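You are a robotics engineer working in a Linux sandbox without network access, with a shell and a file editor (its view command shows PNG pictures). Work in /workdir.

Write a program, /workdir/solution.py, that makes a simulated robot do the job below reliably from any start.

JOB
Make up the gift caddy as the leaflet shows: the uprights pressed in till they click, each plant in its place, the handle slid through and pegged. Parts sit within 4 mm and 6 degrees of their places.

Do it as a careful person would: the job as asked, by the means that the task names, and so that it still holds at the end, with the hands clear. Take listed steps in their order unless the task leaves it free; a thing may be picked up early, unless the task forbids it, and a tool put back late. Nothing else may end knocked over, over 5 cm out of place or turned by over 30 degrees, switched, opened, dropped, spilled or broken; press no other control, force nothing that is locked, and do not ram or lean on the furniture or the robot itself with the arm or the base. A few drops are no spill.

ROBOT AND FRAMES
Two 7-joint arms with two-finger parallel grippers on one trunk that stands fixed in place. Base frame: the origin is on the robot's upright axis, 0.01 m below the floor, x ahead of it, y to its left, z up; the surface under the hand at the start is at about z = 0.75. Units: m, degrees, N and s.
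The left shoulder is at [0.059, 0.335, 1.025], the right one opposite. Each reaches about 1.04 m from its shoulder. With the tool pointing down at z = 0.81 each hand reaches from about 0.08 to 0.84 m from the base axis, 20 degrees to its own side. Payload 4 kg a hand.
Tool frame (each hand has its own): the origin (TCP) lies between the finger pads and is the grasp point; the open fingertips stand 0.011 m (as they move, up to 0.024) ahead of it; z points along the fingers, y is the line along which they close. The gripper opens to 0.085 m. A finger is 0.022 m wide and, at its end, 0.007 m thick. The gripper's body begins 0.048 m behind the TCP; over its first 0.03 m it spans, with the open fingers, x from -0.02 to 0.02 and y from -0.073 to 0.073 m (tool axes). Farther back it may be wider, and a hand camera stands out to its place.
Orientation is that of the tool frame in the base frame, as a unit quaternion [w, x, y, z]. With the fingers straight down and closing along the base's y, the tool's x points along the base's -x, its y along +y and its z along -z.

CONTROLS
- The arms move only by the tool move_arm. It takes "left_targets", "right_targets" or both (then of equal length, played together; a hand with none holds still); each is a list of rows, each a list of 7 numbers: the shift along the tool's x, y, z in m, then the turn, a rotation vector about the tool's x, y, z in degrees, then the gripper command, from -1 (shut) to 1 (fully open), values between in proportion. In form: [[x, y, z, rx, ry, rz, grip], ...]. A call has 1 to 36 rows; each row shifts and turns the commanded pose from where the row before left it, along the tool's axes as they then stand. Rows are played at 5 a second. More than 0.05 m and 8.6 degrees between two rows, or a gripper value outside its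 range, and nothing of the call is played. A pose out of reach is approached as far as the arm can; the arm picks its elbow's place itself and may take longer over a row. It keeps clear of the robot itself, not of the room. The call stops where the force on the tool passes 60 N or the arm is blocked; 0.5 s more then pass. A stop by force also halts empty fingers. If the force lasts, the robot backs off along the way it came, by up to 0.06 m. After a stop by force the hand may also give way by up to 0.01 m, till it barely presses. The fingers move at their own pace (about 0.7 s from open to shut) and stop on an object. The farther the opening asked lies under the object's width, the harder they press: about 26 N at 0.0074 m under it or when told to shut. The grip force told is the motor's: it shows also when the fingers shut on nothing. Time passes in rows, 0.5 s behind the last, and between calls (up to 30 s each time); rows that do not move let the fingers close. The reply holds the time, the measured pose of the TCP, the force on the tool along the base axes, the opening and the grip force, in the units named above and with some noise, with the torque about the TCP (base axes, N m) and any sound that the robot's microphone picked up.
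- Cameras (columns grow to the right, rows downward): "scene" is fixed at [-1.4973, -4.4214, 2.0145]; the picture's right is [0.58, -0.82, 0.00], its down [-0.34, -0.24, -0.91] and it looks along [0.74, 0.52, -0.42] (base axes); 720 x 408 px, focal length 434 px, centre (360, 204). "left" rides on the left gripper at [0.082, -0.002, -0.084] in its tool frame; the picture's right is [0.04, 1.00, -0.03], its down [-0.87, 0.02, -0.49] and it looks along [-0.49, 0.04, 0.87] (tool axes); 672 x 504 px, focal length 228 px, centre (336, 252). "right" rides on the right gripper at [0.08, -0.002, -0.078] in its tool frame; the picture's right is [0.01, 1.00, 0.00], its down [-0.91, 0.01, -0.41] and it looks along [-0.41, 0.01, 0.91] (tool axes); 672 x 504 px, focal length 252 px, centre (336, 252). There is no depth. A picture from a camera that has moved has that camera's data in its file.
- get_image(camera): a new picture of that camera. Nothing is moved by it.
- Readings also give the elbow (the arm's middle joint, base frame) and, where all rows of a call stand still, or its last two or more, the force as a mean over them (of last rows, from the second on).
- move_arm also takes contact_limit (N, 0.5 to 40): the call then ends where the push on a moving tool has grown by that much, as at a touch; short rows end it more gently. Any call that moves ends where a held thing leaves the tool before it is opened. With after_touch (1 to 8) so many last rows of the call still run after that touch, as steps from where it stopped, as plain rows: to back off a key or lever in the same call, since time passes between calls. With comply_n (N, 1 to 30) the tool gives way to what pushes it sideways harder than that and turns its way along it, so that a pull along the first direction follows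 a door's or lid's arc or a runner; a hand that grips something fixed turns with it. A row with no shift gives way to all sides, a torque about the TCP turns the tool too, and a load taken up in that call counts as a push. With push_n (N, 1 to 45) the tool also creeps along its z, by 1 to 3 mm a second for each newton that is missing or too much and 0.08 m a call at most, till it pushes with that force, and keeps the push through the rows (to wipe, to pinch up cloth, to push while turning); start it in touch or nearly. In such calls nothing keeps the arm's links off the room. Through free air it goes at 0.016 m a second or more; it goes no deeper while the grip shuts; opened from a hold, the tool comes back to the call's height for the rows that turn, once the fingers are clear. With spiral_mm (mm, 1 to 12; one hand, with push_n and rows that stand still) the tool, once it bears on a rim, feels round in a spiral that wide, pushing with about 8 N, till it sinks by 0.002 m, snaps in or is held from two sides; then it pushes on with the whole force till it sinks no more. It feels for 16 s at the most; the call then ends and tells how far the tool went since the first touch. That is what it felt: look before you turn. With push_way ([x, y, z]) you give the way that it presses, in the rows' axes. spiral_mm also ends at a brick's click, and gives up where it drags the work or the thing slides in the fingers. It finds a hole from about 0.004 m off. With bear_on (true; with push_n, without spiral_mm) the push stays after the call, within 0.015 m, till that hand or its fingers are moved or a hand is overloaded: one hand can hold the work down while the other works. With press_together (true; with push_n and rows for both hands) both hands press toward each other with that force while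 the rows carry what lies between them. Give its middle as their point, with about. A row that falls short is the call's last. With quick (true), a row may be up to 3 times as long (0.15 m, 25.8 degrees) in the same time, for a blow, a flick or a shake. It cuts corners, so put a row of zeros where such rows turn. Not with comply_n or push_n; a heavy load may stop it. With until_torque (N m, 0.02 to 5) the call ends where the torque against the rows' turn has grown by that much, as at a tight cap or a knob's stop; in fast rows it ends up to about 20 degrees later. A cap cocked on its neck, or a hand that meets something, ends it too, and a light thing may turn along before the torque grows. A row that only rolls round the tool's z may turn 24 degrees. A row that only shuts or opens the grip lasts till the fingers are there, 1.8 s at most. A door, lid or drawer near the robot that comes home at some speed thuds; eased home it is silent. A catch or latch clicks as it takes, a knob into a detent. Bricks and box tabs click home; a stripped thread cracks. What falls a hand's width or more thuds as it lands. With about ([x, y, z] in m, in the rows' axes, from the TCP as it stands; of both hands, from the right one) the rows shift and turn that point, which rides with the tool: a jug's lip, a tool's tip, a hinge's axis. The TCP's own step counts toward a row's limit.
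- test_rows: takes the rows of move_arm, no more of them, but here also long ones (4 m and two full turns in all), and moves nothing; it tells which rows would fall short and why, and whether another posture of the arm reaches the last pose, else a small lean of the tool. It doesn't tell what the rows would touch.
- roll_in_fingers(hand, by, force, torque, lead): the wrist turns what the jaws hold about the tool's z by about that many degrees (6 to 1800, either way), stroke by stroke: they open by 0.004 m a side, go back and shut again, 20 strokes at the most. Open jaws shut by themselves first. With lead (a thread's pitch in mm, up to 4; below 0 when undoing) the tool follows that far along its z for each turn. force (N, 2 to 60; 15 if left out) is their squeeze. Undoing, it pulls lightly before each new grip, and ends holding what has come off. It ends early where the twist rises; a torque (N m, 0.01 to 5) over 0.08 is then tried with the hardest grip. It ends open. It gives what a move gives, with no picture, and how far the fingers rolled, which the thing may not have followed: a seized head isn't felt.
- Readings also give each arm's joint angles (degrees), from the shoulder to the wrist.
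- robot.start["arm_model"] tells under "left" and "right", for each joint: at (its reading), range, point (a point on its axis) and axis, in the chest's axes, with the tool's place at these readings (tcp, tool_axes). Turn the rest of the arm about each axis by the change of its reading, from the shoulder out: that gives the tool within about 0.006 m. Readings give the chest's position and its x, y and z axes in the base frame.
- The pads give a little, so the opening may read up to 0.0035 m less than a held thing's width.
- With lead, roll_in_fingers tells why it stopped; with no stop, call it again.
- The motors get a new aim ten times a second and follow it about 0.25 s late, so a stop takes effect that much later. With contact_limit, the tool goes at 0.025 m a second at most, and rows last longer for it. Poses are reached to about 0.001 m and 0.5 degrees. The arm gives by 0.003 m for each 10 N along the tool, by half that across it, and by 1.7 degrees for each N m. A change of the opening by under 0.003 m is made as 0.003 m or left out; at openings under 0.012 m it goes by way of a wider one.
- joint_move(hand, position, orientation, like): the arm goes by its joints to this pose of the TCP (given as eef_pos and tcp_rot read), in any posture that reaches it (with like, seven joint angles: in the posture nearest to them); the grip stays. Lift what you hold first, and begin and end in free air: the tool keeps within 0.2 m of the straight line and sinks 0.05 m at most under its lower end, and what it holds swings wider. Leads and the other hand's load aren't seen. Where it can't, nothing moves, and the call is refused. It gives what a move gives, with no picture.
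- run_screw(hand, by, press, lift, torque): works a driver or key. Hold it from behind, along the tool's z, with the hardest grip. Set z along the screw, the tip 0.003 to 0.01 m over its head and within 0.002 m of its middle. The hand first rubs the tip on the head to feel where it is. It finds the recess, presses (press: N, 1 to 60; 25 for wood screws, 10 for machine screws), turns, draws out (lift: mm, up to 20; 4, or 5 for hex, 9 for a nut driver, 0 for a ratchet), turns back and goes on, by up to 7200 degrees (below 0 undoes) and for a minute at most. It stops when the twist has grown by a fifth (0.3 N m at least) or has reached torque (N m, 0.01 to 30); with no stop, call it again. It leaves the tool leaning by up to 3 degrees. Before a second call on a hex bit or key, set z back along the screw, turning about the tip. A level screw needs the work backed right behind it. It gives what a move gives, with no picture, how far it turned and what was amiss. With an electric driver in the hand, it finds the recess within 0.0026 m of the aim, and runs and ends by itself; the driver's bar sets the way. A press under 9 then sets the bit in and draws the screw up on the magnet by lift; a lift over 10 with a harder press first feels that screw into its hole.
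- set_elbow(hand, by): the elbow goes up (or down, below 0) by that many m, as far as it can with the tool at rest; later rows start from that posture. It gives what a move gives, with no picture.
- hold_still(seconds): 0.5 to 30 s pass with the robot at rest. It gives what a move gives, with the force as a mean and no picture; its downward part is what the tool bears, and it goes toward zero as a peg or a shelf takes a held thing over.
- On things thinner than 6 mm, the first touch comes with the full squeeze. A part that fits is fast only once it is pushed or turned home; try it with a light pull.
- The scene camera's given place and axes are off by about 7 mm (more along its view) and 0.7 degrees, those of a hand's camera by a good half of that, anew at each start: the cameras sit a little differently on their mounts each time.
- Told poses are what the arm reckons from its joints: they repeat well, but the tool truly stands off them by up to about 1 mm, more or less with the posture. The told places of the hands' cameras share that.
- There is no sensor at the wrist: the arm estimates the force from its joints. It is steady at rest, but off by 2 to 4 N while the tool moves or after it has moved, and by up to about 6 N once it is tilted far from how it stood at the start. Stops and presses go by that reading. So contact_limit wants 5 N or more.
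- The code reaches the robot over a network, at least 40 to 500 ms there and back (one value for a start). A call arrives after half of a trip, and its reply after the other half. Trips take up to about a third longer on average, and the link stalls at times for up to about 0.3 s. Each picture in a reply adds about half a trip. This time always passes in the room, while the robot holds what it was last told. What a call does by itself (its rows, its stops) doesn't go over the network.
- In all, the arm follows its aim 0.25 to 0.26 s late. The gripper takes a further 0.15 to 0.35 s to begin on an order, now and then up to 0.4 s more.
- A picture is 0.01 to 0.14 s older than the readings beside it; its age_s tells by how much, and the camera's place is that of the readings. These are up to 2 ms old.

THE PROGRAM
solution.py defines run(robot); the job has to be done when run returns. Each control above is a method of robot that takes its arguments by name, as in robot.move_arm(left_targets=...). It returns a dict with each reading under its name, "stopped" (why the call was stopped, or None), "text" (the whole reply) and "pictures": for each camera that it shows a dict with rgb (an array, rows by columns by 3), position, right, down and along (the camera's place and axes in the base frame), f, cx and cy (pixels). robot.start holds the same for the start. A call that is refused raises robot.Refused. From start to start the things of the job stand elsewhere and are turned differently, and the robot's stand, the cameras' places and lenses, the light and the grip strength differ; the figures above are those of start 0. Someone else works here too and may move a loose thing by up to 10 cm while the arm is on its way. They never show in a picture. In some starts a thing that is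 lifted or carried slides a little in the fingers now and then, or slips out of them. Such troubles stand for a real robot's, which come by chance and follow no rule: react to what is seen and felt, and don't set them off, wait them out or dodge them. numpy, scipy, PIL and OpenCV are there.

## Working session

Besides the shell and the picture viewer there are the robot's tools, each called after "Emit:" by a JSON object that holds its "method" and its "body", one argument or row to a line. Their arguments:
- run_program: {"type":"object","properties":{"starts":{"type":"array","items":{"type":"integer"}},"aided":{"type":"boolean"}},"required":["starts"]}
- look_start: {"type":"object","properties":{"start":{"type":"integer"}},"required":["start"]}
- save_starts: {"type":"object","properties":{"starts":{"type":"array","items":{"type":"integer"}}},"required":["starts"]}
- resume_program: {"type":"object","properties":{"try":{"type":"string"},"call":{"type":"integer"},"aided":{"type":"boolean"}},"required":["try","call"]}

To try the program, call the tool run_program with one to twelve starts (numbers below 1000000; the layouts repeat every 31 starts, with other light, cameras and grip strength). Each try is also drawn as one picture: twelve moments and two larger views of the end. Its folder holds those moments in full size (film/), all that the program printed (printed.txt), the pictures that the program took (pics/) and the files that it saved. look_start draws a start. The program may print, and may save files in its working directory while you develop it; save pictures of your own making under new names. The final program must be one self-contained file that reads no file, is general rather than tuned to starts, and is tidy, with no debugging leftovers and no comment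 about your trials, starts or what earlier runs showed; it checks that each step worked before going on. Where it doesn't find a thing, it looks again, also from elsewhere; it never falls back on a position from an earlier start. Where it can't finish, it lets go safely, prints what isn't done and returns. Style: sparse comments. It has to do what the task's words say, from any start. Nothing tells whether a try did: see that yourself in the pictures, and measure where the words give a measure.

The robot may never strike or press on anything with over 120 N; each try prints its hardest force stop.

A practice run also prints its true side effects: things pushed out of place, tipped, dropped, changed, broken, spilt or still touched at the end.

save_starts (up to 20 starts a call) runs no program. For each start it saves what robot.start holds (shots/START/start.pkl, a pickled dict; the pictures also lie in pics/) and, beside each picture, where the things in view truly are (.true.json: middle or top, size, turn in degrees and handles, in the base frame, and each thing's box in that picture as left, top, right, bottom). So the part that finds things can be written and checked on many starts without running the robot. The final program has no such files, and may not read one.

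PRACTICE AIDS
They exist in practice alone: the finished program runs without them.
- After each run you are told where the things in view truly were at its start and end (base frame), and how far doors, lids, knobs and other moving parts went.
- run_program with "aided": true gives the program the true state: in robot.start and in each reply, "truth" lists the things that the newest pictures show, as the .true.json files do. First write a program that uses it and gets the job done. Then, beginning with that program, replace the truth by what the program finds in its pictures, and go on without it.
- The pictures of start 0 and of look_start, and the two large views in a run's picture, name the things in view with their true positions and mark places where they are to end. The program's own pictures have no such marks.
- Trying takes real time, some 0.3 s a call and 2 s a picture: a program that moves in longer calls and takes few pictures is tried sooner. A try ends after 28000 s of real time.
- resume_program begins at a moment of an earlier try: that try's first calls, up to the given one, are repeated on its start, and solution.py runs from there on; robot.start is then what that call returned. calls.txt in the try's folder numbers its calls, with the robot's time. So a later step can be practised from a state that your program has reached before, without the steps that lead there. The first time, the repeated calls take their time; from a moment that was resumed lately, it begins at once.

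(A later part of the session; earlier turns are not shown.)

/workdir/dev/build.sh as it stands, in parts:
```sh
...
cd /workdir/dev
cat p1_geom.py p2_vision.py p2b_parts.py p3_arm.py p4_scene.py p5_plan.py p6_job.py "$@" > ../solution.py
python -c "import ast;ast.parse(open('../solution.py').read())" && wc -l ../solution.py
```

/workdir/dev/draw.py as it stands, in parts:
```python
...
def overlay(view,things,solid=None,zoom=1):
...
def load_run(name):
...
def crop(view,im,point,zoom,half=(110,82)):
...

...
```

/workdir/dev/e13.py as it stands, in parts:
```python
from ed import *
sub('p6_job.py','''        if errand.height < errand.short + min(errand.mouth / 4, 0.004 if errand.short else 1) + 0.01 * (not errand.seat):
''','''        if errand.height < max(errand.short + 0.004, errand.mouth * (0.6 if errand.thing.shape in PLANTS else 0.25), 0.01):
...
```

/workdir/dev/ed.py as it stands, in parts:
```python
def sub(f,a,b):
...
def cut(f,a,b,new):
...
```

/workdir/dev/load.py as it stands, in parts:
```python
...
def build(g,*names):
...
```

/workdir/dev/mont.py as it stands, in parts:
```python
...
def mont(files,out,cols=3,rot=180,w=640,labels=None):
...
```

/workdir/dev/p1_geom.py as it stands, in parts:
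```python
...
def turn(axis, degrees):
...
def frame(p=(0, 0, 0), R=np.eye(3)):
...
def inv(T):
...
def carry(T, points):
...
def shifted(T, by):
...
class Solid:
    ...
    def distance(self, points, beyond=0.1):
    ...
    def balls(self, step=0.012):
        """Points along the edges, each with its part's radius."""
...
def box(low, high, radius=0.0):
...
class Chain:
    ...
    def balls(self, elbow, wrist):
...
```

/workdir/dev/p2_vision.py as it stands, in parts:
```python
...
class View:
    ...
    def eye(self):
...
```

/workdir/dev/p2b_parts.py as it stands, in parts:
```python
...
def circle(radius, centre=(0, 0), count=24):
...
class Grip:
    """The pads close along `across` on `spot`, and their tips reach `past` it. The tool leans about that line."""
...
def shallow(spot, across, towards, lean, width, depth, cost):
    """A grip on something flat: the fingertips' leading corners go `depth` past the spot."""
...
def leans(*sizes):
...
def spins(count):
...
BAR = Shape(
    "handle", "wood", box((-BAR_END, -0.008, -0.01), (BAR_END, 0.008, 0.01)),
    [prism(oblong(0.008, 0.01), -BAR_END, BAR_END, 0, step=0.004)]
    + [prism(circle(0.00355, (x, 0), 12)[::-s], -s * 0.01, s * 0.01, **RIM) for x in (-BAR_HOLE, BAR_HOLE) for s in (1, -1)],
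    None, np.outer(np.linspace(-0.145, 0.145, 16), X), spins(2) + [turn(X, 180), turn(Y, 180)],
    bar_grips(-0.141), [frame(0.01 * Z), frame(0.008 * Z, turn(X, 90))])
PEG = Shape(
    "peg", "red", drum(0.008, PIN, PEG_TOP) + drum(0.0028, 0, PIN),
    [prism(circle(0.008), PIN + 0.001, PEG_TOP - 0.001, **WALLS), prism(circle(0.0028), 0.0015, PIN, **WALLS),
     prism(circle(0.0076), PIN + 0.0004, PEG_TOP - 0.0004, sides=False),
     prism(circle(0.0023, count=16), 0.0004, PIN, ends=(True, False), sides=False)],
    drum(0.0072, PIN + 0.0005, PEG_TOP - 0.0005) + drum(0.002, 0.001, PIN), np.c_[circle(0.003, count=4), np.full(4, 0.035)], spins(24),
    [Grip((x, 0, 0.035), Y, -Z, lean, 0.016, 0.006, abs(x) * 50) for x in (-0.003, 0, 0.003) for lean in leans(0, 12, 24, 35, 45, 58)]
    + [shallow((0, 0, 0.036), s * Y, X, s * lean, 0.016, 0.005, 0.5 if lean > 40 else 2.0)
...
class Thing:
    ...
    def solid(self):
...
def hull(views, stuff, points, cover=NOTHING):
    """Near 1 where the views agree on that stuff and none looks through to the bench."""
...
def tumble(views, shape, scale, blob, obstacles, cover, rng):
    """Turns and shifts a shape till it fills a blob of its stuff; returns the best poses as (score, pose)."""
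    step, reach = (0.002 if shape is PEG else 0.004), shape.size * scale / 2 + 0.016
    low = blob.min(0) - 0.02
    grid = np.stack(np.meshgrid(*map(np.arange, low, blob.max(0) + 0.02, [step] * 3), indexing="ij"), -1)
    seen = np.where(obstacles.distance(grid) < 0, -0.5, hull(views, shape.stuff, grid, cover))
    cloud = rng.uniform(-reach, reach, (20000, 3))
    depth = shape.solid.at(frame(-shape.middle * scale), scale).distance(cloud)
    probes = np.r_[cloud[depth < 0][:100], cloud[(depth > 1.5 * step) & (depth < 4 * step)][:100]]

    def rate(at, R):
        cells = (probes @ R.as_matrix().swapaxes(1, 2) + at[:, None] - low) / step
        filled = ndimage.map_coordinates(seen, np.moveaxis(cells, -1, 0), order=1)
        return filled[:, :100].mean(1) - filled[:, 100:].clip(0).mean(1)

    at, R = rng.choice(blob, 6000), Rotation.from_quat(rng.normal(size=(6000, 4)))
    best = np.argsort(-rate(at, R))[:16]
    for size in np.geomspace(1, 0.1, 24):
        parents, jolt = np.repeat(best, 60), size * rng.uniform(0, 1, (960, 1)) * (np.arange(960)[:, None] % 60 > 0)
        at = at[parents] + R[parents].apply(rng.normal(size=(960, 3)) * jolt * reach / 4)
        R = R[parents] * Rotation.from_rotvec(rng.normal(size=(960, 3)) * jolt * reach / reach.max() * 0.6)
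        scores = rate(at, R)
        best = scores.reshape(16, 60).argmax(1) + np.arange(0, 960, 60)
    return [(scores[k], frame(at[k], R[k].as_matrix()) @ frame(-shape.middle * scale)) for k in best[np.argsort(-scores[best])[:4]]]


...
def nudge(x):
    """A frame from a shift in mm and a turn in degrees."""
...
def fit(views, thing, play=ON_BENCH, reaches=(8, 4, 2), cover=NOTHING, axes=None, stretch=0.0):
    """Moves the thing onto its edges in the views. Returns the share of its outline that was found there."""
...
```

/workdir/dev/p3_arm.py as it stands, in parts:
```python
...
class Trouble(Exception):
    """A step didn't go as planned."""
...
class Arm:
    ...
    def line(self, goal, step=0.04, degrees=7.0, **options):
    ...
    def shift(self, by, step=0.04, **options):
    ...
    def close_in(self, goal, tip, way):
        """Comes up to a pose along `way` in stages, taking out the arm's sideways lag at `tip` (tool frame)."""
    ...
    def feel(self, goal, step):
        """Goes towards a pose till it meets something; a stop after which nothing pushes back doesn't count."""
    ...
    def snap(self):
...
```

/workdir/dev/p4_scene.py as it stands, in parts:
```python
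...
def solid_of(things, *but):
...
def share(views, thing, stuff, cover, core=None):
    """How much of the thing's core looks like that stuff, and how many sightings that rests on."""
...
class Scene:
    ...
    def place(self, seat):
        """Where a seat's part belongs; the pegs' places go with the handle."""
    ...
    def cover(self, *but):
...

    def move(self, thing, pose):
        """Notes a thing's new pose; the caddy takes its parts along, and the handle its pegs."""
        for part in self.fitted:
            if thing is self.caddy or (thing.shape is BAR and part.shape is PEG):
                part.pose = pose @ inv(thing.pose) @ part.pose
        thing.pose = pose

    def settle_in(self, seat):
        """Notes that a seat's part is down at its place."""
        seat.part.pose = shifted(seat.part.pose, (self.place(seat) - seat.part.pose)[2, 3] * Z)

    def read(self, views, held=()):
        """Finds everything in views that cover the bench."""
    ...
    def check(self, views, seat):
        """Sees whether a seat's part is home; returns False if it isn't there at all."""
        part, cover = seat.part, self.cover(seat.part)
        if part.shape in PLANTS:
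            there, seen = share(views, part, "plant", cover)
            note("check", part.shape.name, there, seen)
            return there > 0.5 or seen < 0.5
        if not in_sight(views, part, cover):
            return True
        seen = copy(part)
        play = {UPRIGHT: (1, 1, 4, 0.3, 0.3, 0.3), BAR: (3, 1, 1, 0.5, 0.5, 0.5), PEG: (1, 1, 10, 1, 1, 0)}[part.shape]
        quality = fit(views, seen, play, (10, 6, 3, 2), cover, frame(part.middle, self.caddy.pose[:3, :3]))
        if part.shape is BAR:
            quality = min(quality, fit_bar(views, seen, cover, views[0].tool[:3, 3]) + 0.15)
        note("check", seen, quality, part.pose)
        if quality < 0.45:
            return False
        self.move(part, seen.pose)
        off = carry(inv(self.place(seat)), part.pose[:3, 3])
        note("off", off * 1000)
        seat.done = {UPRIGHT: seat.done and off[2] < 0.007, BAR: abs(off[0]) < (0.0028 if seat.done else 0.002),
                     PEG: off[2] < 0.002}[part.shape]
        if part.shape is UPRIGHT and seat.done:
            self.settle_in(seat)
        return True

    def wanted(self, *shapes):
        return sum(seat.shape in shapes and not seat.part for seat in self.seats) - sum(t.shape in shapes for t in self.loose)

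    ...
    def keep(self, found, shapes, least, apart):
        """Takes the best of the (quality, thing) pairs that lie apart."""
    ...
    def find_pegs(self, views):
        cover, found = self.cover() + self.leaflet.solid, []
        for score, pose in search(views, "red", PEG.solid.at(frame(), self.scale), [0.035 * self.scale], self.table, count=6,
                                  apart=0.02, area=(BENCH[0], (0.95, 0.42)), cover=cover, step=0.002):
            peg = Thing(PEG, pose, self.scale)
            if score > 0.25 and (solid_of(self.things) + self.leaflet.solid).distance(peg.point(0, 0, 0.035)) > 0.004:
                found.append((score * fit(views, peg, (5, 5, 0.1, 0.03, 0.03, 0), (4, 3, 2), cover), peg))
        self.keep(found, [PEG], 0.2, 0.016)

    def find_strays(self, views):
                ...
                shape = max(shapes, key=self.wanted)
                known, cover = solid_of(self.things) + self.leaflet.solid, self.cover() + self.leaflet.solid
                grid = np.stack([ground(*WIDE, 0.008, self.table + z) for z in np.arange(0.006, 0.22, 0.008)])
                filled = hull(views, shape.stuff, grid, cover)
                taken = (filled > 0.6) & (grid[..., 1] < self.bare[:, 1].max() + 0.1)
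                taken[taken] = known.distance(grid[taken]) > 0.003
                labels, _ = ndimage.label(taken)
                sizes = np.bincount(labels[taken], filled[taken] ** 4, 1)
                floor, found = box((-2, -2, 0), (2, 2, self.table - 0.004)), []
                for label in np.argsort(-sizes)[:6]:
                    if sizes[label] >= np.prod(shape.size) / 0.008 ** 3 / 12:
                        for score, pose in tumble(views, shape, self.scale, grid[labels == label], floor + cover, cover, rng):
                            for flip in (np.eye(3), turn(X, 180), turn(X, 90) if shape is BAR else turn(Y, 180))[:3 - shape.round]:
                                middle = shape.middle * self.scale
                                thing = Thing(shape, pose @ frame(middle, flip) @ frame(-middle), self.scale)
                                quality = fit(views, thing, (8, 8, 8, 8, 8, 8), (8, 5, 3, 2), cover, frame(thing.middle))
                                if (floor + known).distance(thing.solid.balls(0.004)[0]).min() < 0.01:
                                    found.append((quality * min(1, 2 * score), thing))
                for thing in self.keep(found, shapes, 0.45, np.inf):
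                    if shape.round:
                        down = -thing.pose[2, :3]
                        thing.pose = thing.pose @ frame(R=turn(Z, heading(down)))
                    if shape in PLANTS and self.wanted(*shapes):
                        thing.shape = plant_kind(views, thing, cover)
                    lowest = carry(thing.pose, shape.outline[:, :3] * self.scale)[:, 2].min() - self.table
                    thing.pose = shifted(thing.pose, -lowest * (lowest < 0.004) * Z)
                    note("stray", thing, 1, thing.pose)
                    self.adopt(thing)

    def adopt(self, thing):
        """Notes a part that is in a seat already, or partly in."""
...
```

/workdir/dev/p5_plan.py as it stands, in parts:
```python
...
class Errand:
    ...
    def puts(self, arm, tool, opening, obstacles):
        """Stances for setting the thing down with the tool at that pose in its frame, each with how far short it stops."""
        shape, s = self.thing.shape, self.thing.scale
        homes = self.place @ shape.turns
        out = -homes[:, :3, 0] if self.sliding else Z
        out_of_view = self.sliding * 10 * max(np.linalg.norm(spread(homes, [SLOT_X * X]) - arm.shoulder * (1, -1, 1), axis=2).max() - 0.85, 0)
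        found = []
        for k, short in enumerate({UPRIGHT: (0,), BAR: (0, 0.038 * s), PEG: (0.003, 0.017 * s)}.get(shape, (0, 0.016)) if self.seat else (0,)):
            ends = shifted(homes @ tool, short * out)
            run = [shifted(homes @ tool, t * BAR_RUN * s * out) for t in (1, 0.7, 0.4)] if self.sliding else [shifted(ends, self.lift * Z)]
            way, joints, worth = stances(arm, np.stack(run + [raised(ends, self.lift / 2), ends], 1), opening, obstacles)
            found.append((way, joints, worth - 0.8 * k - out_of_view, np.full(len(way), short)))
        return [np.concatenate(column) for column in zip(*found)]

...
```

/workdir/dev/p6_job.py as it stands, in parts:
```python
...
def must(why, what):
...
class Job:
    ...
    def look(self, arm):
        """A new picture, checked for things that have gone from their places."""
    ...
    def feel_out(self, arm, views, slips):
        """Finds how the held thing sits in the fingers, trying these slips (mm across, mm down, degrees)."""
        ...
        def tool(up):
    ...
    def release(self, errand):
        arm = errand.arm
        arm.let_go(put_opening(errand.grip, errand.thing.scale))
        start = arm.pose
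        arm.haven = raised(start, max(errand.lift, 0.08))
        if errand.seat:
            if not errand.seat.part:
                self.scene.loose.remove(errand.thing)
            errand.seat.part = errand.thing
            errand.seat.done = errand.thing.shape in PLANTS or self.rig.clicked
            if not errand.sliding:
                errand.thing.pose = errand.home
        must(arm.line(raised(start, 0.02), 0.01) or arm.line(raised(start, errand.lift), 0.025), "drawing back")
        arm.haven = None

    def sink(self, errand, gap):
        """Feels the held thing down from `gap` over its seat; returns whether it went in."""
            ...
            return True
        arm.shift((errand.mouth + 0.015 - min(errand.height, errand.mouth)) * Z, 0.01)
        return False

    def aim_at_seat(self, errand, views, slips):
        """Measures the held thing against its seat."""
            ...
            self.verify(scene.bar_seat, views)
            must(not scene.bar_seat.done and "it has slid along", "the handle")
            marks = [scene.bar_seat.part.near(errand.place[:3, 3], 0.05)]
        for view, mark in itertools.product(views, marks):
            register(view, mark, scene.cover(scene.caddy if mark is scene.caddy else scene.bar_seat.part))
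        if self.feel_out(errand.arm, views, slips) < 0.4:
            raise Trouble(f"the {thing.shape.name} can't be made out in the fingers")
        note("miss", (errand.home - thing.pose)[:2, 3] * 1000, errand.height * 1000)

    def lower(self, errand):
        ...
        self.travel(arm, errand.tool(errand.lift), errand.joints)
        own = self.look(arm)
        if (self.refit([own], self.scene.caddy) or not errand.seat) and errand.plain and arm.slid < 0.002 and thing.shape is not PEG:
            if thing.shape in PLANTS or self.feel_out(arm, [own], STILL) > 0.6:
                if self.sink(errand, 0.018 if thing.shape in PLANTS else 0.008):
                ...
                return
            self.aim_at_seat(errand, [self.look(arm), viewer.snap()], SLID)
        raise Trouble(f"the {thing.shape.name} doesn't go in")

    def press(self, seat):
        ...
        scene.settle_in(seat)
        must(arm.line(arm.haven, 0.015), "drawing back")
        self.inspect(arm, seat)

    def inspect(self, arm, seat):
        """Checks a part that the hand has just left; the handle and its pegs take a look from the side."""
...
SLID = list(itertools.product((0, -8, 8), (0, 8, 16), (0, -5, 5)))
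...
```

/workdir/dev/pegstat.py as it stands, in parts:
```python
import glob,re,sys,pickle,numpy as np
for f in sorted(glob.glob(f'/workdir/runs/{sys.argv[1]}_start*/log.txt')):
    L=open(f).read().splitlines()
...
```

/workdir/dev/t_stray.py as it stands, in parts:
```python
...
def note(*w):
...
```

View /tmp/m.png

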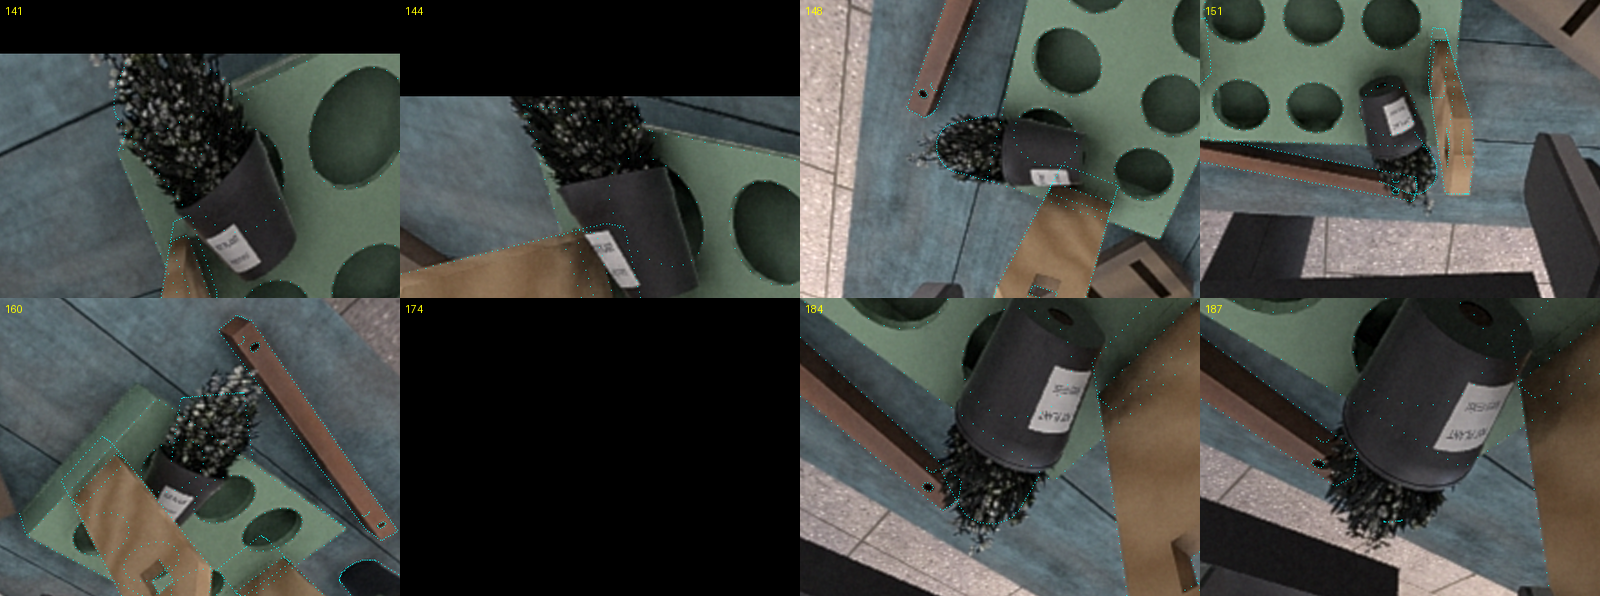

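```bash
cd /workdir/dev; python - <<'EOF'
from ed import *
cut('p4_scene.py','''                floor, found = box((-2, -2, 0)''','''                for thing in self.keep(found, shapes, 0.45, np.inf):''','''                floor, found = box((-2, -2, 0), (2, 2, self.table - 0.004)), []
                guesses = sorted((guess for label in np.argsort(-sizes)[:6] if sizes[label] >= np.prod(shape.size) / 0.008 ** 3 / 12
                                  for guess in tumble(views, shape, self.scale, grid[labels == label], floor + cover, cover, rng)),
                                 key=lambda guess: -guess[0])
                flips = (np.eye(3), turn(X, 180), turn(X, 90) if shape is BAR else turn(Y, 180))[:3 - shape.round]
                for k, (score, pose) in enumerate(guesses + guesses[:4] * 10):
                    if k >= len(guesses) and any(quality > 0.66 for quality, _ in found):
                        break
                    for flip in flips:
                        middle, jolt = shape.middle * self.scale, rng.normal(size=6) * (*shape.size * 100, 12, 12, 12) * (k >= len(guesses))
                        thing = Thing(shape, pose @ frame(middle, flip) @ nudge(jolt) @ frame(-middle), self.scale)
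                        quality = fit(views, thing, (8, 8, 8, 8, 8, 8), (12, 8, 5, 3, 2), cover, frame(thing.middle))
                        if (floor + known).distance(thing.solid.balls(0.004)[0]).min() < 0.01:
                            found.append((quality * min(1, 2 * score), thing))
''')
EOF
cat ed.py; sed -n '/def find_strays/,/def adopt/p' p4_scene.py | sed -n 24,34p; grep -h "stray" ../runs/02[3-9]*/log.txt -H | sed -E 's/..\/runs\///; s/\/log.txt//; s/q1.00.*err//' | cut -c1-100 | head -40
```

```text
def sub(f,a,b):
    f='/workdir/dev/'+f; s=open(f).read(); assert s.count(a)==1,(f,a[:60],s.count(a)); open(f,'w').write(s.replace(a,b))
def cut(f,a,b,new):
    f='/workdir/dev/'+f; s=open(f).read(); assert s.count(a)==1,(f,a[:60],s.count(a)); i=s.index(a); j=s.index(b,i); open(f,'w').write(s[:i]+new+s[j:])
                        thing = Thing(shape, pose @ frame(middle, flip) @ nudge(jolt) @ frame(-middle), self.scale)
                        quality = fit(views, thing, (8, 8, 8, 8, 8, 8), (12, 8, 5, 3, 2), cover, frame(thing.middle))
                        if (floor + known).distance(thing.solid.balls(0.004)[0]).min() < 0.01:
                            found.append((quality * min(1, 2 * score), thing))
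                for thing in self.keep(found, shapes, 0.45, np.inf):
                    if shape.round:
                        down = -thing.pose[2, :3]
                        thing.pose = thing.pose @ frame(R=turn(Z, heading(down)))
                    if shape in PLANTS and self.wanted(*shapes):
                        thing.shape = plant_kind(views, thing, cover)
                    lowest = carry(thing.pose, shape.outline[:, :3] * self.scale)[:, 2].min() - self.table
023_start13:653 1158 stray peg  [-1.1 -0.1 2.4] tilt 92
023_start13:758 1414 stray peg  [440.1 769.4 42.9] tilt 92
023_start13:804 1539 stray peg  [444.2 773.4 41.0] tilt 92
023_start13:848 1672 stray peg  [-0.8 -0.0 2.6] tilt 92
023_start4:270 475 stray red cyclamen  [-1.3 -0.2 -0.1] tilt 98
023_start4:446 823 stray red cyclamen  [-1.4 0.6 -0.3] tilt 98
023_start4:488 944 stray red cyclamen  [-0.5 0.1 -0.9] tilt 98
023_start4:532 1069 stray white heather  [-333.8 -420.1 130.6] tilt 0
028_start11:742 1377 stray peg  [-7.1 993.1 -163.1] tilt 0
028_start11:742 1377 stray peg  [22.3 981.5 -156.6] tilt 0
028_start11:794 1512 stray peg  [-1.5 -0.8 27.5] tilt 0
028_start11:794 1512 stray peg  [10.9 994.4 -161.9] tilt 0
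028_start11:909 1755 stray handle  [-300.7 976.3 -83.4] tilt 7
028_start11:909 1755 stray peg  [19.9 972.0 1.6] tilt 180
028_start11:963 1898 stray handle  [-5.0 47.2 -5.0] tilt 7
028_start11:963 1898 stray peg  [34.3 964.2 -5.5] tilt 180
028_start11:1025 2068 stray peg  [23.7 970.6 -8.3] tilt 180
028_start11:1092 2238 stray peg  [41.5 947.1 -8.1] tilt 180
028_start11:1092 2238 stray peg  [19.0 966.9 -10.1] tilt 180
028_start14:178 370 stray red cyclamen  [-188.7 337.6 -4.9] tilt 0
028_start14:303 644 stray white heather  [-2.3 -0.5 1.2] tilt 83
028_start14:303 644 stray red cyclamen  [-43.5 -27.0 53.8] tilt 0
028_start14:367 813 stray white heather  [-2.4 -0.6 1.4] tilt 83
028_start14:367 813 stray red cyclamen  [-35.5 -17.0 50.4] tilt 0
028_start14:434 984 stray red cyclamen  [-174.7 309.0 -34.0] tilt 0
028_start16:240 423 stray purple heather  [0.0 0.7 -0.3] tilt 83
028_start16:480 894 stray red cyclamen  [-49.5 28.8 57.9] tilt 0
028_start16:524 1017 stray red cyclamen  [0.6 1.0 -0.7] tilt 83
028_start4:173 316 stray white heather  [-0.5 0.1 1.0] tilt 83
029_start14:533 1119 stray peg  [10.2 9.0 8.7] tilt 0
029_start14:576 1249 stray peg  [9.0 8.7 10.0] tilt 0
029_start14:620 1388 stray peg  [8.1 6.8 10.5] tilt 0
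029_start14:663 1522 stray peg  [7.3 11.0 10.0] tilt 0
029_start36:180 351 stray white heather  [17.4 15.9 18.1] tilt 89
029_start36:338 705 stray white heather  [1.3 -0.2 1.0] tilt 83
029_start36:577 1157 stray white heather  [1.0 -0.6 1.0] tilt 83
```

```bash
cd /workdir/dev; python - <<'EOF'
from ed import *
cut('p4_scene.py','''    def move(self, thing, pose):''','''    def settle_in''','''    def move(self, thing, pose):
        """Notes a thing's new pose; the caddy takes its parts along, and the handle its pegs."""
        for part in self.fitted if thing is self.caddy else ():
            part.pose = pose @ inv(thing.pose) @ part.pose
        thing.pose = pose
        for seat in self.seats if thing.shape is BAR else ():
            if seat.shape is PEG and seat.part:
                seat.part.pose = shifted(seat.part.pose, (self.place(seat) - seat.part.pose)[:3, 3] * (1, 1, 0))

''')
cut('p4_scene.py','''        self.keep(found, [PEG], 0.2, 0.016)''','''    def find_strays''','''        for seat in self.seats if self.bar_seat.part else ():
            if seat.shape is PEG and not seat.part:
                peg = Thing(PEG, self.place(seat), self.scale)
                if hull(views, "red", carry(peg.pose, PEG.core * self.scale), cover).mean() > 0.5:
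                    found.append((fit(views, peg, (2, 2, 3, 1, 1, 0), (4, 3, 2), cover), peg))
        for peg in self.keep(found, [PEG], 0.2, 0.016):
            self.adopt(peg)

''')
cut('p4_scene.py','''            there, seen = share(views, part, "plant", cover)''','''        if not in_sight''','''            there, seen = share(views, part, "plant", cover)
            note("check", part.shape.name, there, seen)
            return (there > 0.5 or seen < 0.5) and not (len(views) > 3 and self.askew(views, part))
''')
sub('p4_scene.py','''    def wanted(self, *shapes):''','''    def askew(self, views, plant):
        """Whether a seated plant's crown is rather to one side than over its pot."""
        crown = np.array([(x, y, z) for x, y in circle(0.008, count=6) for z in (0.07, 0.085, 0.1)]) * plant.scale
        crowns = np.array([carry(plant.pose @ T, crown) for T in [frame()] + [frame(0.02 * Z, R @ turn(Y, 40)) for R in spins(16)]])
        straight, *leaning = (hull(views, "plant", crowns, self.cover(plant)) * (solid_of(self.things, plant).distance(crowns) > 0.005)).mean(1)
        note(straight < 0.92, "askew", plant.shape.name, straight, max(leaning))
        return straight < min(0.9, max(leaning) - 0.04)

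    def wanted(self, *shapes):''')
EOF
(timeout 560 python t_stray.py 029_start36:180 029_start14:533 029_start14:576 028_start14:178 028_start14:303 028_start14:434 > /tmp/a.txt 2>&1 &  timeout 560 python t_stray.py 028_start16:480 023_start4:532 029_start36:651 023_start4:270 023_start13:758 029_start14:440 > /tmp/b.txt 2>&1; wait); cut -c1-220 /tmp/a.txt /tmp/b.txt
```

```text
029_start36:180
   wood [8.9 7.1 5.1 4.8]
   plant [7.8 7.7 7.2 6.7 6.2]
   red [8.3 7.9]
   plant [6.7 6.6 5.9 5.6 5.5 5.5 4.9 4.8]
  stray white heather [ 450. -277.  800.] mini heather 2 89
  t 62 [('red cyclamen', array([396.,  76.])), ('purple heather', array([667., 136.])), ('white heather', array([685., 215.])), ('red cyclamen', array([497.,  81.])), ('purple heather', array([492., 192.])), ('white heat
029_start14:533
   red [7.]
  t 23 []
029_start14:576
   red [7.8 6.9]
  t 20 []
028_start14:178
   wood [8.8 6.5 4.7 4.4]
   plant [7.5 7.3 7.2 7.2 7. ]
   red [6.5 6.4]
   plant [2.5 1.9 1.9 1.8 1.7]
  t 64 [('purple heather', array([782., -53.])), ('red cyclamen', array([707., 156.])), ('purple heather', array([757.,  58.])), ('white heather', array([581., 154.])), ('white heather', array([561., -71.]))]
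028_start14:303
   wood [8.7 6.5 4.6 4.3]
   plant [7.3 6.5]
   red [6.8 6.7]
   plant [8.9 8.6 8.6 8.3 5.5 5.5 5.4 5.4]
  stray white heather [556.  45. 772.] mini heather 3 83
   plant [3.1 3.  3.  3.  2.9 2.8 2.8 2.7]
  t 78 [('purple heather', array([757.,  58.])), ('white heather', array([581., 154.])), ('white heather', array([585., -10.]))]
028_start14:434
   wood [9.1 7.  4.7 4.3]
   plant [8.2 6.8 3.2]
   red [7. 6.]
   plant [9.1 9.1 8.9 8.8 5.5 5.4 5.4 5.3]
  stray white heather [556.  46. 772.] mini heather 2 83
   plant [5.6 5.6 5.6 5.5 5.4 5.4 5.3 5.3]
  stray red cyclamen [259.  -8. 770.] handle bar 269 0
  t 70 [('purple heather', array([757.,  58.])), ('white heather', array([581., 154.])), ('white heather', array([585., -10.])), ('red cyclamen', array([264., -64.]))]
028_start16:480
   wood [9.  7.  4.7 4.4]
   red [7.4 7.1 2.6 1.7]
   plant [9.2 9.2 9.1 9.1 5.2 4.9 4.8 4.3]
  stray red cyclamen [794. 225. 764.] mini cyclamen 1 83
  t 59 [('red cyclamen', array([813., 167.]))]
023_start4:532
   wood [8.5 7.3 5.1 4.8]
   red [7.2 6.7 1. ]
   plant [8.6 8.6 8.5 8.5 7.  6.1 5.9 5.8]
  stray red cyclamen [831. -16. 792.] mini cyclamen 2 98
  t 55 [('red cyclamen', array([852., -69.]))]
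029_start36:651
   wood [9.3 7.1 4.4 4.4]
   plant [6.3]
   red [8.1 8. ]
   plant [8.1 5.3 5.3 5.2 5.1 4.9 4.8 4. ]
  stray white heather [598. -93. 817.] mini heather 1 47
  t 54 [('white heather', array([492.,  79.])), ('white heather', array([ 572., -138.]))]
023_start4:270
   wood [8.7 7.4 6.2 5.7]
   plant [7.2 6.7]
   red [7.5 7.1 1.4 1.3]
   plant [8.4 8.4 8.3 8.3 4.3 4.2 4.2 4.1]
  stray red cyclamen [832. -15. 793.] mini cyclamen 1 98
  t 60 [('white heather', array([466., 333.])), ('purple heather', array([686., 239.])), ('red cyclamen', array([852., -69.]))]
023_start13:758
   red [6.  6.  5.8 5.8 5.7 5.7 5.7 5.6]
  stray peg [377. -47. 771.] handle peg 21 92
  t 53 []
029_start14:440
   red [7.  6.2]
  t 21 []
```

```bash
cd /workdir/dev; cat > t_b.py <<'EOF'
from load import *
from mont import mont
build(globals(),'p1_geom','p2_vision','p2b_parts','p3_arm','p4_scene','draw')
R=load_run('023_start13'); K=[k for k in R if k<=758][-13:]; print(K)
for k in K:
    print(k,[(t['centre'],t.get('tilt')) for t in R[k].d['truth'] if t['name']=='handle peg'])
EOF
python t_b.py
```

```text
[720, 723, 726, 729, 732, 735, 738, 743, 746, 749, 752, 755, 758]
720 [([0.483, -0.364, 0.92], 0)]
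723 [([0.368, -0.035, 0.756], 92), ([0.483, -0.364, 0.92], 0)]
726 [([0.368, -0.035, 0.756], 92), ([0.483, -0.364, 0.92], 0)]
729 [([0.368, -0.035, 0.756], 92), ([0.483, -0.364, 0.92], 0)]
732 [([0.368, -0.035, 0.756], 92), ([0.483, -0.364, 0.92], 0)]
735 [([0.483, -0.364, 0.92], 0)]
738 [([0.368, -0.035, 0.756], 92), ([0.483, -0.364, 0.92], 0)]
743 [([0.368, -0.035, 0.756], 92), ([0.483, -0.364, 0.92], 0)]
746 [([0.368, -0.035, 0.756], 92), ([0.483, -0.364, 0.92], 0)]
749 [([0.368, -0.035, 0.756], 92), ([0.483, -0.364, 0.92], 0)]
752 [([0.368, -0.035, 0.756], 92), ([0.483, -0.364, 0.92], 0)]
755 [([0.368, -0.035, 0.756], 92), ([0.483, -0.364, 0.92], 0)]
758 [([0.368, -0.035, 0.756], 92), ([0.483, -0.364, 0.92], 0)]
```

```bash
cd /workdir/dev; cat > t_b.py <<'EOF'
from load import *
from mont import mont
build(globals(),'p1_geom','p2_vision','p2b_parts','p3_arm','p4_scene','draw')
R=load_run('023_start13'); K=[k for k in R if k<=758][-13:]; V=[R[k] for k in K]; S=V[-1].scene
_t=tumble
def tumble(*a):
    r=_t(*a); print(len(a[3]),a[3].mean(0),[(round(s,2),(p[:3,3]*1000).round()) for s,p in r]); return r
S.read(V); ims=[];N=[]
for n in (723,726,729,732,738,749,752,755):
    v=R[n]; ims.append(crop(v,overlay(v,S.things,zoom=5),np.array([0.368,-0.035,0.756]),5,(40,30))); N.append(str(n))
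mont(ims,'/tmp/m.png',4,w=300,labels=N,rot=0)
EOF
python t_b.py
```

```text
14 [ 0.3726 -0.0437  0.7599] [(np.float32(0.84), array([385., -48., 789.])), (np.float32(0.84), array([385., -45., 791.])), (np.float32(0.84), array([385., -46., 790.])), (np.float32(0.84), array([385., -46., 791.]))]
5 [ 0.4352 -0.9356  0.9382] [(np.float32(0.5), array([ 436., -964.,  933.])), (np.float32(0.5), array([ 436., -964.,  933.])), (np.float32(0.49), array([ 431., -918.,  945.])), (np.float32(0.48), array([ 440., -964.,  929.]))]
```

View /tmp/m.png

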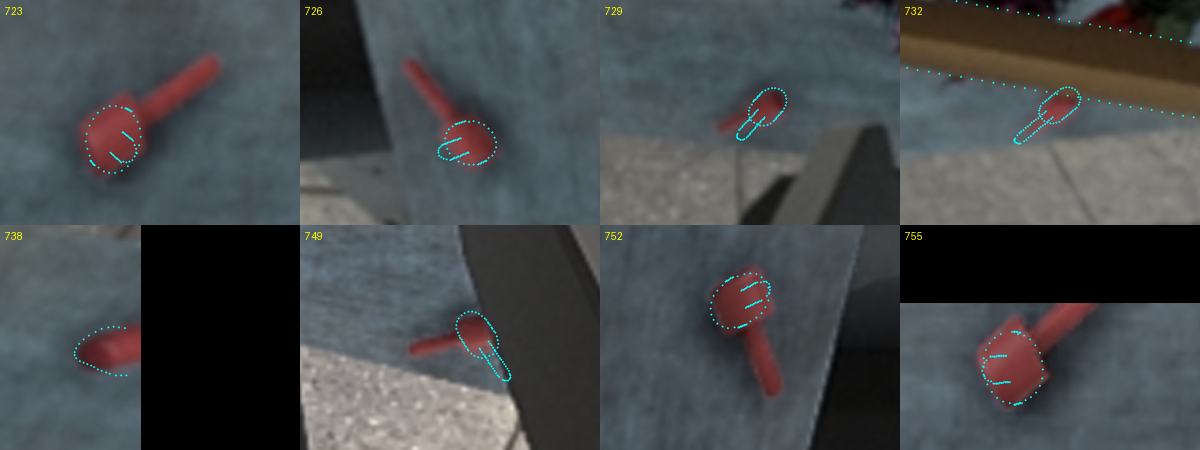

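```bash
cd /workdir/dev; python - <<'EOF'
from ed import *
sub('p2b_parts.py','''    probes = np.r_[cloud[depth < 0][:100], cloud[(depth > 1.5 * step) & (depth < 4 * step)][:100]]
''','''    inside, stations = cloud[depth < 0], np.linspace(-0.5, 0.5, 100)[:, None] * shape.size.max() * scale
    probes = np.r_[inside[np.abs(inside[:, reach.argmax()] - stations).argmin(1)], cloud[(depth > 1.5 * step) & (depth < 4 * step)][:100]]
''')
sub('p2b_parts.py','''    [Grip((x, 0, 0.035), Y, -Z, lean, 0.016, 0.006, abs(x) * 50) for x in (-0.003, 0, 0.003) for lean in leans(0, 12, 24, 35, 45, 58)]''',
'''    [shallow((x, 0, 0.035), Y, -Z, lean, 0.016, 0.0045, abs(x) * 50) for x in (-0.003, 0, 0.003) for lean in leans(0, 12, 24, 35, 45, 58)]''')
sub('p5_plan.py','''PEG: (0.003, 0.017 * s)}.get(shape, (0, 0.016))''','''PEG: (0, 0.017 * s)}.get(shape, (0, 0.016))''')
sub('p5_plan.py','''worth - 0.8 * k - out_of_view''','''worth - k * (4 if shape is PEG else 0.8) - out_of_view''')
EOF
cat t_seq.py; sed -n '/^def fingertip/,/^class Chain/p' p1_geom.py; (timeout 560 python t_stray.py 023_start13:758 023_start13:804 023_start13:653 028_start11:963 > /tmp/a.txt 2>&1 &  timeout 560 python t_stray.py 029_start36:180 028_start11:742 023_start13:848 > /tmp/b.txt 2>&1; wait); cut -c1-120 /tmp/a.txt /tmp/b.txt
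```

```text
from load import *
build(globals(),'p1_geom','p2_vision','p2b_parts','p3_arm','p4_scene','p5_plan','p6_job','draw','fake')
cv2.setNumThreads(1)
def shuffle(S,rng):
    for _ in range(2000):
        c=copy(S.caddy); c.pose=frame((rng.uniform(.53,.74),rng.uniform(-.32,0),S.table),turn(Z,rng.uniform(-180,0)))
        P=c.solid.balls()[0]
        if (S.clutter+solid_of(S.loose)).distance(np.r_[P,carry(c.pose,ground((-.12,-.08),(.12,.08),.02,.015)).reshape(-1,3)]).min()>.02 and S.leaflet.solid.distance(P).min()>.03: S.caddy=c; return
for k in ([int(a) for a in sys.argv[1:]] or ALL):
    R=FakeRobot(); J=Job(R); S=J.scene=load_scene(k%100); t0=time.time()
    if k>100: shuffle(S,np.random.default_rng(k))
    S.caddy.pose=S.caddy.like(frame(R=turn(Z,-90))); out=['%d (%.2f %.2f %.0f s%.2f)'%(k,*S.caddy.pose[:2,3],heading(S.caddy.pose[:3,0]),S.scale)]
    for _ in range(18):
        if not S.due: break
        seat=next((s for s in S.due if s.part),None)
        try: e=Stroke(S,seat.part,seat).plan(J.arms) if seat else J.choose(); must(not e.arm,'x')
        except Trouble:
            s=S.due[0]; out.append(s.shape.name[:3]+'=NONE'); 
            if not s.part: s.part=next(t for t in S.loose if t.shape is s.shape); S.loose.remove(s.part)
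            s.part.pose=S.place(s); s.done=True; continue
        th=e.thing; out.append(th.shape.name[0]+e.arm.name[0].upper()+'%d'%abs(e.grip.lean)+'s'*int(e.short>.005)+'~'*(not e.seat)+('/%.1f'%e.worth)*int(e.worth<5))
        th.pose=e.home@frame(-e.short*X*e.sliding)
        if e.seat:
            if not e.seat.part: S.loose.remove(th)
            e.seat.part=th; e.seat.done=not(e.sliding and e.short)
            if th.shape in (PEG,UPRIGHT) and not press_stance(J.arms,th.point(0,0,th.shape.size[2]),S.obstacles(th)+STAND)[0]: out[-1]+='NOPRESS'
    print(*out,'%.0fs'%(time.time()-t0),flush=True)
def fingertip(width):
    return float(np.interp(width, [0, 0.03, 0.05, 0.064, 0.075, 0.085], [0.024, 0.0235, 0.021, 0.018, 0.015, 0.011]))


@lru_cache(None)
def fingers(mm):
    w, tip = mm / 2000, fingertip(mm / 1000)
    joint = np.array([np.interp(mm, [0, 30, 64, 85], v) for v in
                      ([0.054, 0.058, 0.062, 0.064], [-0.062, -0.070, -0.082, -0.090])])
    parts = [box((-0.02, -0.031, -0.095), (0.02, 0.031, -0.048))]
    for s in (1, -1):
        def link(a, b, half_x, half_y):
            a, b = np.array([0, s * a[0], a[1]]), np.array([0, s * b[0], b[1]])
            z = unit(b - a)
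            return Solid((a + b) / 2, np.c_[X, np.cross(z, X), z], (half_x, half_y, dist(a, b) / 2 + 0.006), 0.0)
        parts += [box((-0.011, s * w, tip - 0.006), (0.011, s * (w + 0.0075), tip)),
                  box((-0.011, s * w, tip - 0.04), (0.011, s * (w + 0.012), tip - 0.006)),
                  link((w + 0.024, tip - 0.049), joint, 0.0135, 0.007),
                  link((w + 0.009, tip - 0.044), (0.0127, -0.083), 0.0195, 0.006)]
    return union(parts)


HAND_BODY = rod((0, 0, -0.122), (0, 0, -0.27), 0.039)
HAND_FITTINGS = (box((0.07, -0.014, -0.11), (0.092, 0.014, -0.086), 0.01) + rod((0.04, 0, -0.12), (0.07, 0, -0.11), 0.01)
                 + box((0.04, -0.036, -0.158), (0.068, 0.036, -0.138), 0.011) + drum(0.043, -0.11, -0.079))


@lru_cache(None)
def hand_balls(mm, step=0.012):
    return (fingers(mm) + HAND_BODY + HAND_FITTINGS + rod((0, 0, -0.3), (0, 0, -0.32), 0.056)).balls(step)


def hand_solid(width):
    return fingers(round(width * 1000)) + HAND_BODY


UPPER_ARM, FOREARM, WRIST_TO_TCP = 0.420, 0.3135, 0.3095
JOINT_LOW = np.array([-175, -126, -175, 12, -175, -117, -175.0])
JOINT_HIGH = np.array([175, 126, 175, 145, 175, 117, 175.0])
FLANGE = np.diag([-1.0, -1.0, 1.0])


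def zyz(a, b, c):
    angles = np.stack(np.broadcast_arrays(a, b, c), -1)
    return Rotation.from_euler("ZYZ", angles.reshape(-1, 3), degrees=True).as_matrix().reshape(angles.shape + (3,))


def zyz_angles(R, branch):
    a = np.arctan2(branch * R[..., 1, 2], branch * R[..., 0, 2])
    c = np.arctan2(branch * R[..., 2, 1], -branch * R[..., 2, 0])
    return np.degrees(a), branch * np.degrees(np.arccos(np.clip(R[..., 2, 2], -1, 1))), np.degrees(c)


class Chain:
023_start13:758
   red [8.7 8.6 8.6 8.5 4.2 4.2 3.8 3.7]
  stray peg [367. -35. 757.] handle peg 1 92
  t 43 []
023_start13:804
   red [9.  9.  9.  9.  9.  8.9 8.9 8.9]
  stray peg [367. -35. 757.] handle peg 2 92
  t 32 []
023_start13:653
   red [7.7]
   red [8.1 8.1 8.1 8.  4.3 4.2 4.2 4.1]
  stray peg [367. -35. 757.] handle peg 1 92
  t 52 []
028_start11:963
   wood [2.9 2.8 2.7 2.6]
   red [2.1]
   wood [6.3 6.2 6.2 6.1 6.1 6.1 6.1 6. ]
  stray handle [ 949. -945.  830.] parts holder 587 0
  t 108 []
029_start36:180
   wood [8.9 7.1 5.1 4.8]
   plant [7.8 7.7 7.2 6.7 6.2]
   red [8.3 7.9]
   plant [6.8 5.9 5.6 5.3 5.3 5.2 5.1 5.1]
  stray white heather [ 449. -277.  800.] mini heather 2 89
  t 73 [('red cyclamen', array([396.,  76.])), ('purple heather', array([667., 136.])), ('white heather', array([685., 2
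028_start11:742
   red [1.1]
   red [5.4 5.3 5.2 5.  4.9 4.5 4.2 4.2]
  stray peg [ 569. -476.  921.] handle peg 8 0
  t 82 []
023_start13:848
   red [8.5 8.4 8.4 8.4 8.4 8.4 8.3 8.3]
  stray peg [367. -35. 757.] handle peg 2 92
  t 44 []
```

```bash
cd /workdir/dev; python - <<'EOF'
from ed import *
cut('p6_job.py','''        arm = errand.arm
        must(arm.close_in(''','''        arm.shift((errand.mouth + 0.015''','''        arm, thing = errand.arm, errand.thing
        must(arm.close_in(errand.tool(errand.mouth + gap), arm.hold[:3, 3], -Z), "coming over the seat")
        arm.feel(shifted(arm.aim, ((errand.short or -0.004) - errand.height) * Z), 0.004)
        note("down", errand.height * 1000)
        as_gripped = (arm.pose @ inv(arm.grasp.pose(thing.scale)) - errand.home)[2, 3]  # a plant may have slid down since
        if errand.height < errand.short + 0.004 or (as_gripped - 0.4 * errand.mouth if thing.shape in PLANTS else errand.height) < 0.01:
            return True
''')
sub('p6_job.py','''            must(not scene.bar_seat.done and "it has slid along", "the handle")
''','')
sub('p6_job.py','''        if self.feel_out(errand.arm, views, slips) < 0.4:
            raise Trouble(f"the {thing.shape.name} can't''','''        doubtful = thing.shape in PLANTS and errand.seat and not errand.plain
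        if self.feel_out(errand.arm, views, slips) < (0.58 if doubtful else 0.4):
            raise Trouble(f"the {thing.shape.name} can't''')
sub('p6_job.py','''                return
            self.aim_at_seat(errand, [self.look(arm), viewer.snap()], SLID)''','''                return
            must(thing.shape in PLANTS and arm.line(errand.tool(errand.lift), 0.02), "drawing back")
            self.aim_at_seat(errand, [self.look(arm), viewer.snap()], SLID)''')
sub('p6_job.py','''                    return
                own = self.look(arm)
''','''                    return
                must(thing.shape in PLANTS and arm.line(errand.tool(errand.lift), 0.02), "drawing back")
                own = self.look(arm)
''')
EOF
sed -n '/def sink/,/def aim_at_seat/p' p6_job.py; cat par.sh; (timeout 570 python t_seq.py 31 1 2 3 4 5 6 7 8 9 > /tmp/a.txt 2>&1 &  timeout 570 python t_seq.py 10 11 12 13 14 15 16 17 18 19 > /tmp/b.txt 2>&1; wait); cut -c1-150 /tmp/a.txt /tmp/b.txt
```

```text
    def sink(self, errand, gap):
        """Feels the held thing down from `gap` over its seat; returns whether it went in."""
        arm, thing = errand.arm, errand.thing
        must(arm.close_in(errand.tool(errand.mouth + gap), arm.hold[:3, 3], -Z), "coming over the seat")
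        arm.feel(shifted(arm.aim, ((errand.short or -0.004) - errand.height) * Z), 0.004)
        note("down", errand.height * 1000)
        as_gripped = (arm.pose @ inv(arm.grasp.pose(thing.scale)) - errand.home)[2, 3]  # a plant may have slid down since
        if errand.height < errand.short + 0.004 or (as_gripped - 0.4 * errand.mouth if thing.shape in PLANTS else errand.height) < 0.01:
            return True
        arm.shift((errand.mouth + 0.015 - min(errand.height, errand.mouth)) * Z, 0.01)
        return False

    def aim_at_seat(self, errand, views, slips):
#!/bin/bash
export OMP_NUM_THREADS=1 OPENBLAS_NUM_THREADS=1
cd /workdir/dev; python $1 31 1 2 3 4 5 6 7 8 9 > /tmp/a.txt 2>&1 & python $1 10 11 12 13 14 15 16 17 18 19 > /tmp/b.txt 2>&1; wait; cat /tmp/a.txt /tmp/b.txt
31 (0.67 -0.03 -84 s1.03) uR12 uR24 wL65/2.6 rR24 pL36 wL36 pL12 rR0 hL12 pR24 pL24 34s
1 (0.61 -0.21 -93 s0.99) uR0 uR0 wR36 rR0 pR12 rR0 pR24 wL36s hL12 pR0 pR0 26s
2 (0.67 -0.26 -19 s1.03) uR24 uR0 rR0 wR12 pR12 wR24 pR50 rR24s/4.5 hL12/4.8 pR45/4.2 pR0 25s
3 (0.73 -0.16 -91 s1.05) uR24 uR12 pR36/4.1 rR36/4.4 wR50s/4.0 rR12 pR24 wR36s/4.4 hR24s/3.0 hR36 pL58/4.6 pR24/4.0 39s
4 (0.69 -0.10 -117 s0.99) uR24 uR0 wR24 rR12 pL50s/2.1 pL24 rL36 wL24s/4.9 hR12 pR45/4.5 pR0 32s
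5 (0.53 -0.20 -94 s1.07) uR0 uR0 wR12 pR12 rR0 pL12 wL24 rR0 hL12 pR0 pR0 23s
6 (0.64 -0.19 -46 s1.06) uR12 uR0 rR24 wR12 pR12 wL50 pR24 rL24s/4.4 hR12/4.8 pR12/4.9 pR0 24s
7 (0.72 -0.29 -91 s1.03) uR12~ uR12 uR24 wR36 rR24 pR24 pR50 wR24 rR36~ rR0 hR36s/2.1 hR24 pR45/4.8 pR58/4.0 28s
8 (0.57 -0.14 -83 s1.01) uR0 uR0 pR12 wR12 rL12 rL12 wL24s pL12 hR12 pR0 pR0 24s
9 (0.66 -0.12 -86 s1.06) uR12 uR12 rR12 pR24/5.0 wR24 wL36 rL24 pR50s/4.4 hL12 pR0 pR45/5.0 24s
10 (0.69 -0.12 -84 s1.06) uR12 uR24 pL50 rR24 wR24 wL36 rL36 pR36 hL12 pR12 pR45/3.2 29s
11 (0.55 -0.31 -83 s1.01) uR0 uR0 rR0 wR12 pR24 wR24 rL24 pR24 hL12 pR12 pR24 26s
12 (0.56 -0.30 -164 s0.93) uR12 uR24 wR12 rR0 pR12 rR0 pR12 wR24s/4.7 hR36s/2.3 hR0 pR0 pR0 33s
13 (0.53 -0.24 -113 s1.02) uR0 uR0 rR0 wR12 pR24 pL12 wR12 rR12s hR36/4.7 pR0 pR0 29s
14 (0.69 -0.28 -72 s0.95) uR12 uR0 rR12 pR24 wR12 rR36 wR12 pR36s hL24 pR12/4.6 pR12/5.0 27s
15 (0.66 -0.09 -102 s0.96) uR24 uR12 wR24 rR24 pL50s/4.7 pL12 rL12s/4.6 wL24s hR12 pR24/4.2 pR12/4.2 31s
16 (0.63 -0.14 -102 s1.05) uR12 uR0 wR12 rR36 pR12 pL12 wR24 rL24s/4.1 hR12 pL35 pR12 23s
17 (0.64 -0.12 -177 s0.98) uR24 uR12 wR12 rR12 pR12 pL24 rL12 wL0/4.8 hL12/4.6 pL45/4.4 pR0 26s
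18 (0.61 -0.17 -78 s0.96) uR0 uR0 rR12 wR12 pR12 wR12 rL24 pR24 hL12 pR12 pR12 26s
19 (0.73 -0.13 -65 s0.97) uR24 uR24 wR24/3.9 rR24/4.6 pR24/4.4 rL24 wL36s/4.6 pR24 hL12 pR45/3.8 pL58/4.6 36s
```

```bash
cd /workdir/dev; python - <<'EOF'
from ed import *
sub('p6_job.py','''            must(thing.shape in PLANTS and arm.line(errand.tool(errand.lift), 0.02), "drawing back")
            self.aim''','''            self.aim''')
sub('p6_job.py','''                must(thing.shape in PLANTS and arm.line(errand.tool(errand.lift), 0.02), "drawing back")
''','')
sub('p6_job.py','''        arm.shift((errand.mouth + 0.015 - min(errand.height, errand.mouth)) * Z, 0.01)''','''        arm.shift(((errand.lift if thing.shape in PLANTS else errand.mouth + 0.015) - min(errand.height, errand.mouth)) * Z, 0.01)''')
sub('p6_job.py','''errand.seat.done = errand.thing.shape in PLANTS or self.rig.clicked''','''errand.seat.done = errand.thing.shape in (PEG, *PLANTS) or self.rig.clicked''')
sub('p4_scene.py','''PEG: off[2] < 0.002}''','''PEG: off[2] < 0.0038}''')
sub('p6_job.py','''        must(arm.line(arm.haven, 0.015), "drawing back")
        self.inspect(arm, seat)
''','''        must(arm.line(arm.haven, 0.015), "drawing back")
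        self.inspect(arm, seat)
        must(not seat.done and "it still stands proud", f"the {part.shape.name}")
''')
EOF
grep -H -B3 -A1 "check handle" ../runs/029*/log.txt | awk '/watch/{w=$0} /check handle/{ if (match($0,/err \[[^]]*\]/)) { split(substr($0,RSTART+5,RLENGTH-6),e," "); if (sqrt((e[1]+1.2)^2+(e[2]-0.5)^2)>2.2) print w "\n" $0 }}' | sed 's/..\/runs\///; s/\/log.txt//' | cut -c1-150; grep -h "check handle" ../runs/029*/log.txt | wc -l
```

```text
029_start15-359 619 watch right [-111.6 9.1 84.4]
029_start15:359 619 check handle q0.95 d [1.9 -0.1 -0.6] [0.4 -0.1 0.2] err [1.7 -0.2 -0.5] tilt 0
029_start15-398 695 watch right [-105.2 25.9 143.1]
029_start15:398 695 check handle q0.81 d [-1.6 -5.7 0.4] [-0.2 0.0 -0.1] err [1.1 -0.6 -0.2] tilt 0
029_start15-417 740 watch right [-111.4 8.9 83.6]
029_start15:417 740 check handle q0.95 d [1.9 0.5 -0.5] [0.4 -0.0 0.3] err [2.2 -0.5 -0.8] tilt 0
029_start15-454 807 watch right [-111.4 9.4 84.7]
029_start15:454 807 check handle q0.80 d [2.1 6.1 -0.1] [0.3 -0.1 -0.0] err [2.2 -0.0 -0.2] tilt 0
029_start15-475 856 watch right [-111.5 8.8 83.8]
029_start15:475 856 check handle q0.83 d [1.6 -0.5 0.3] [0.1 -0.0 0.1] err [2.2 -0.3 -0.1] tilt 0
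029_start32-638 1122 watch right [-8.1 -9.5 139.6]
029_start32:638 1122 check handle q0.73 d [-0.1 -8.6 -0.2] [0.1 0.0 -0.1] err [-2.2 -7.9 -1.0] tilt 0
029_start36-771 1556 watch right [-81.6 20.5 112.0]
029_start36:771 1556 check handle q0.89 d [0.8 1.1 1.1] [-0.0 0.1 0.0] err [1.0 0.3 -0.8] tilt 0
029_start36-847 1736 watch left [-82.9 117.3 108.3]
029_start36:852 1740 check handle q0.85 d [-0.1 0.7 0.1] [0.0 -0.1 0.0] err [0.1 2.5 0.6] tilt 0
119
```

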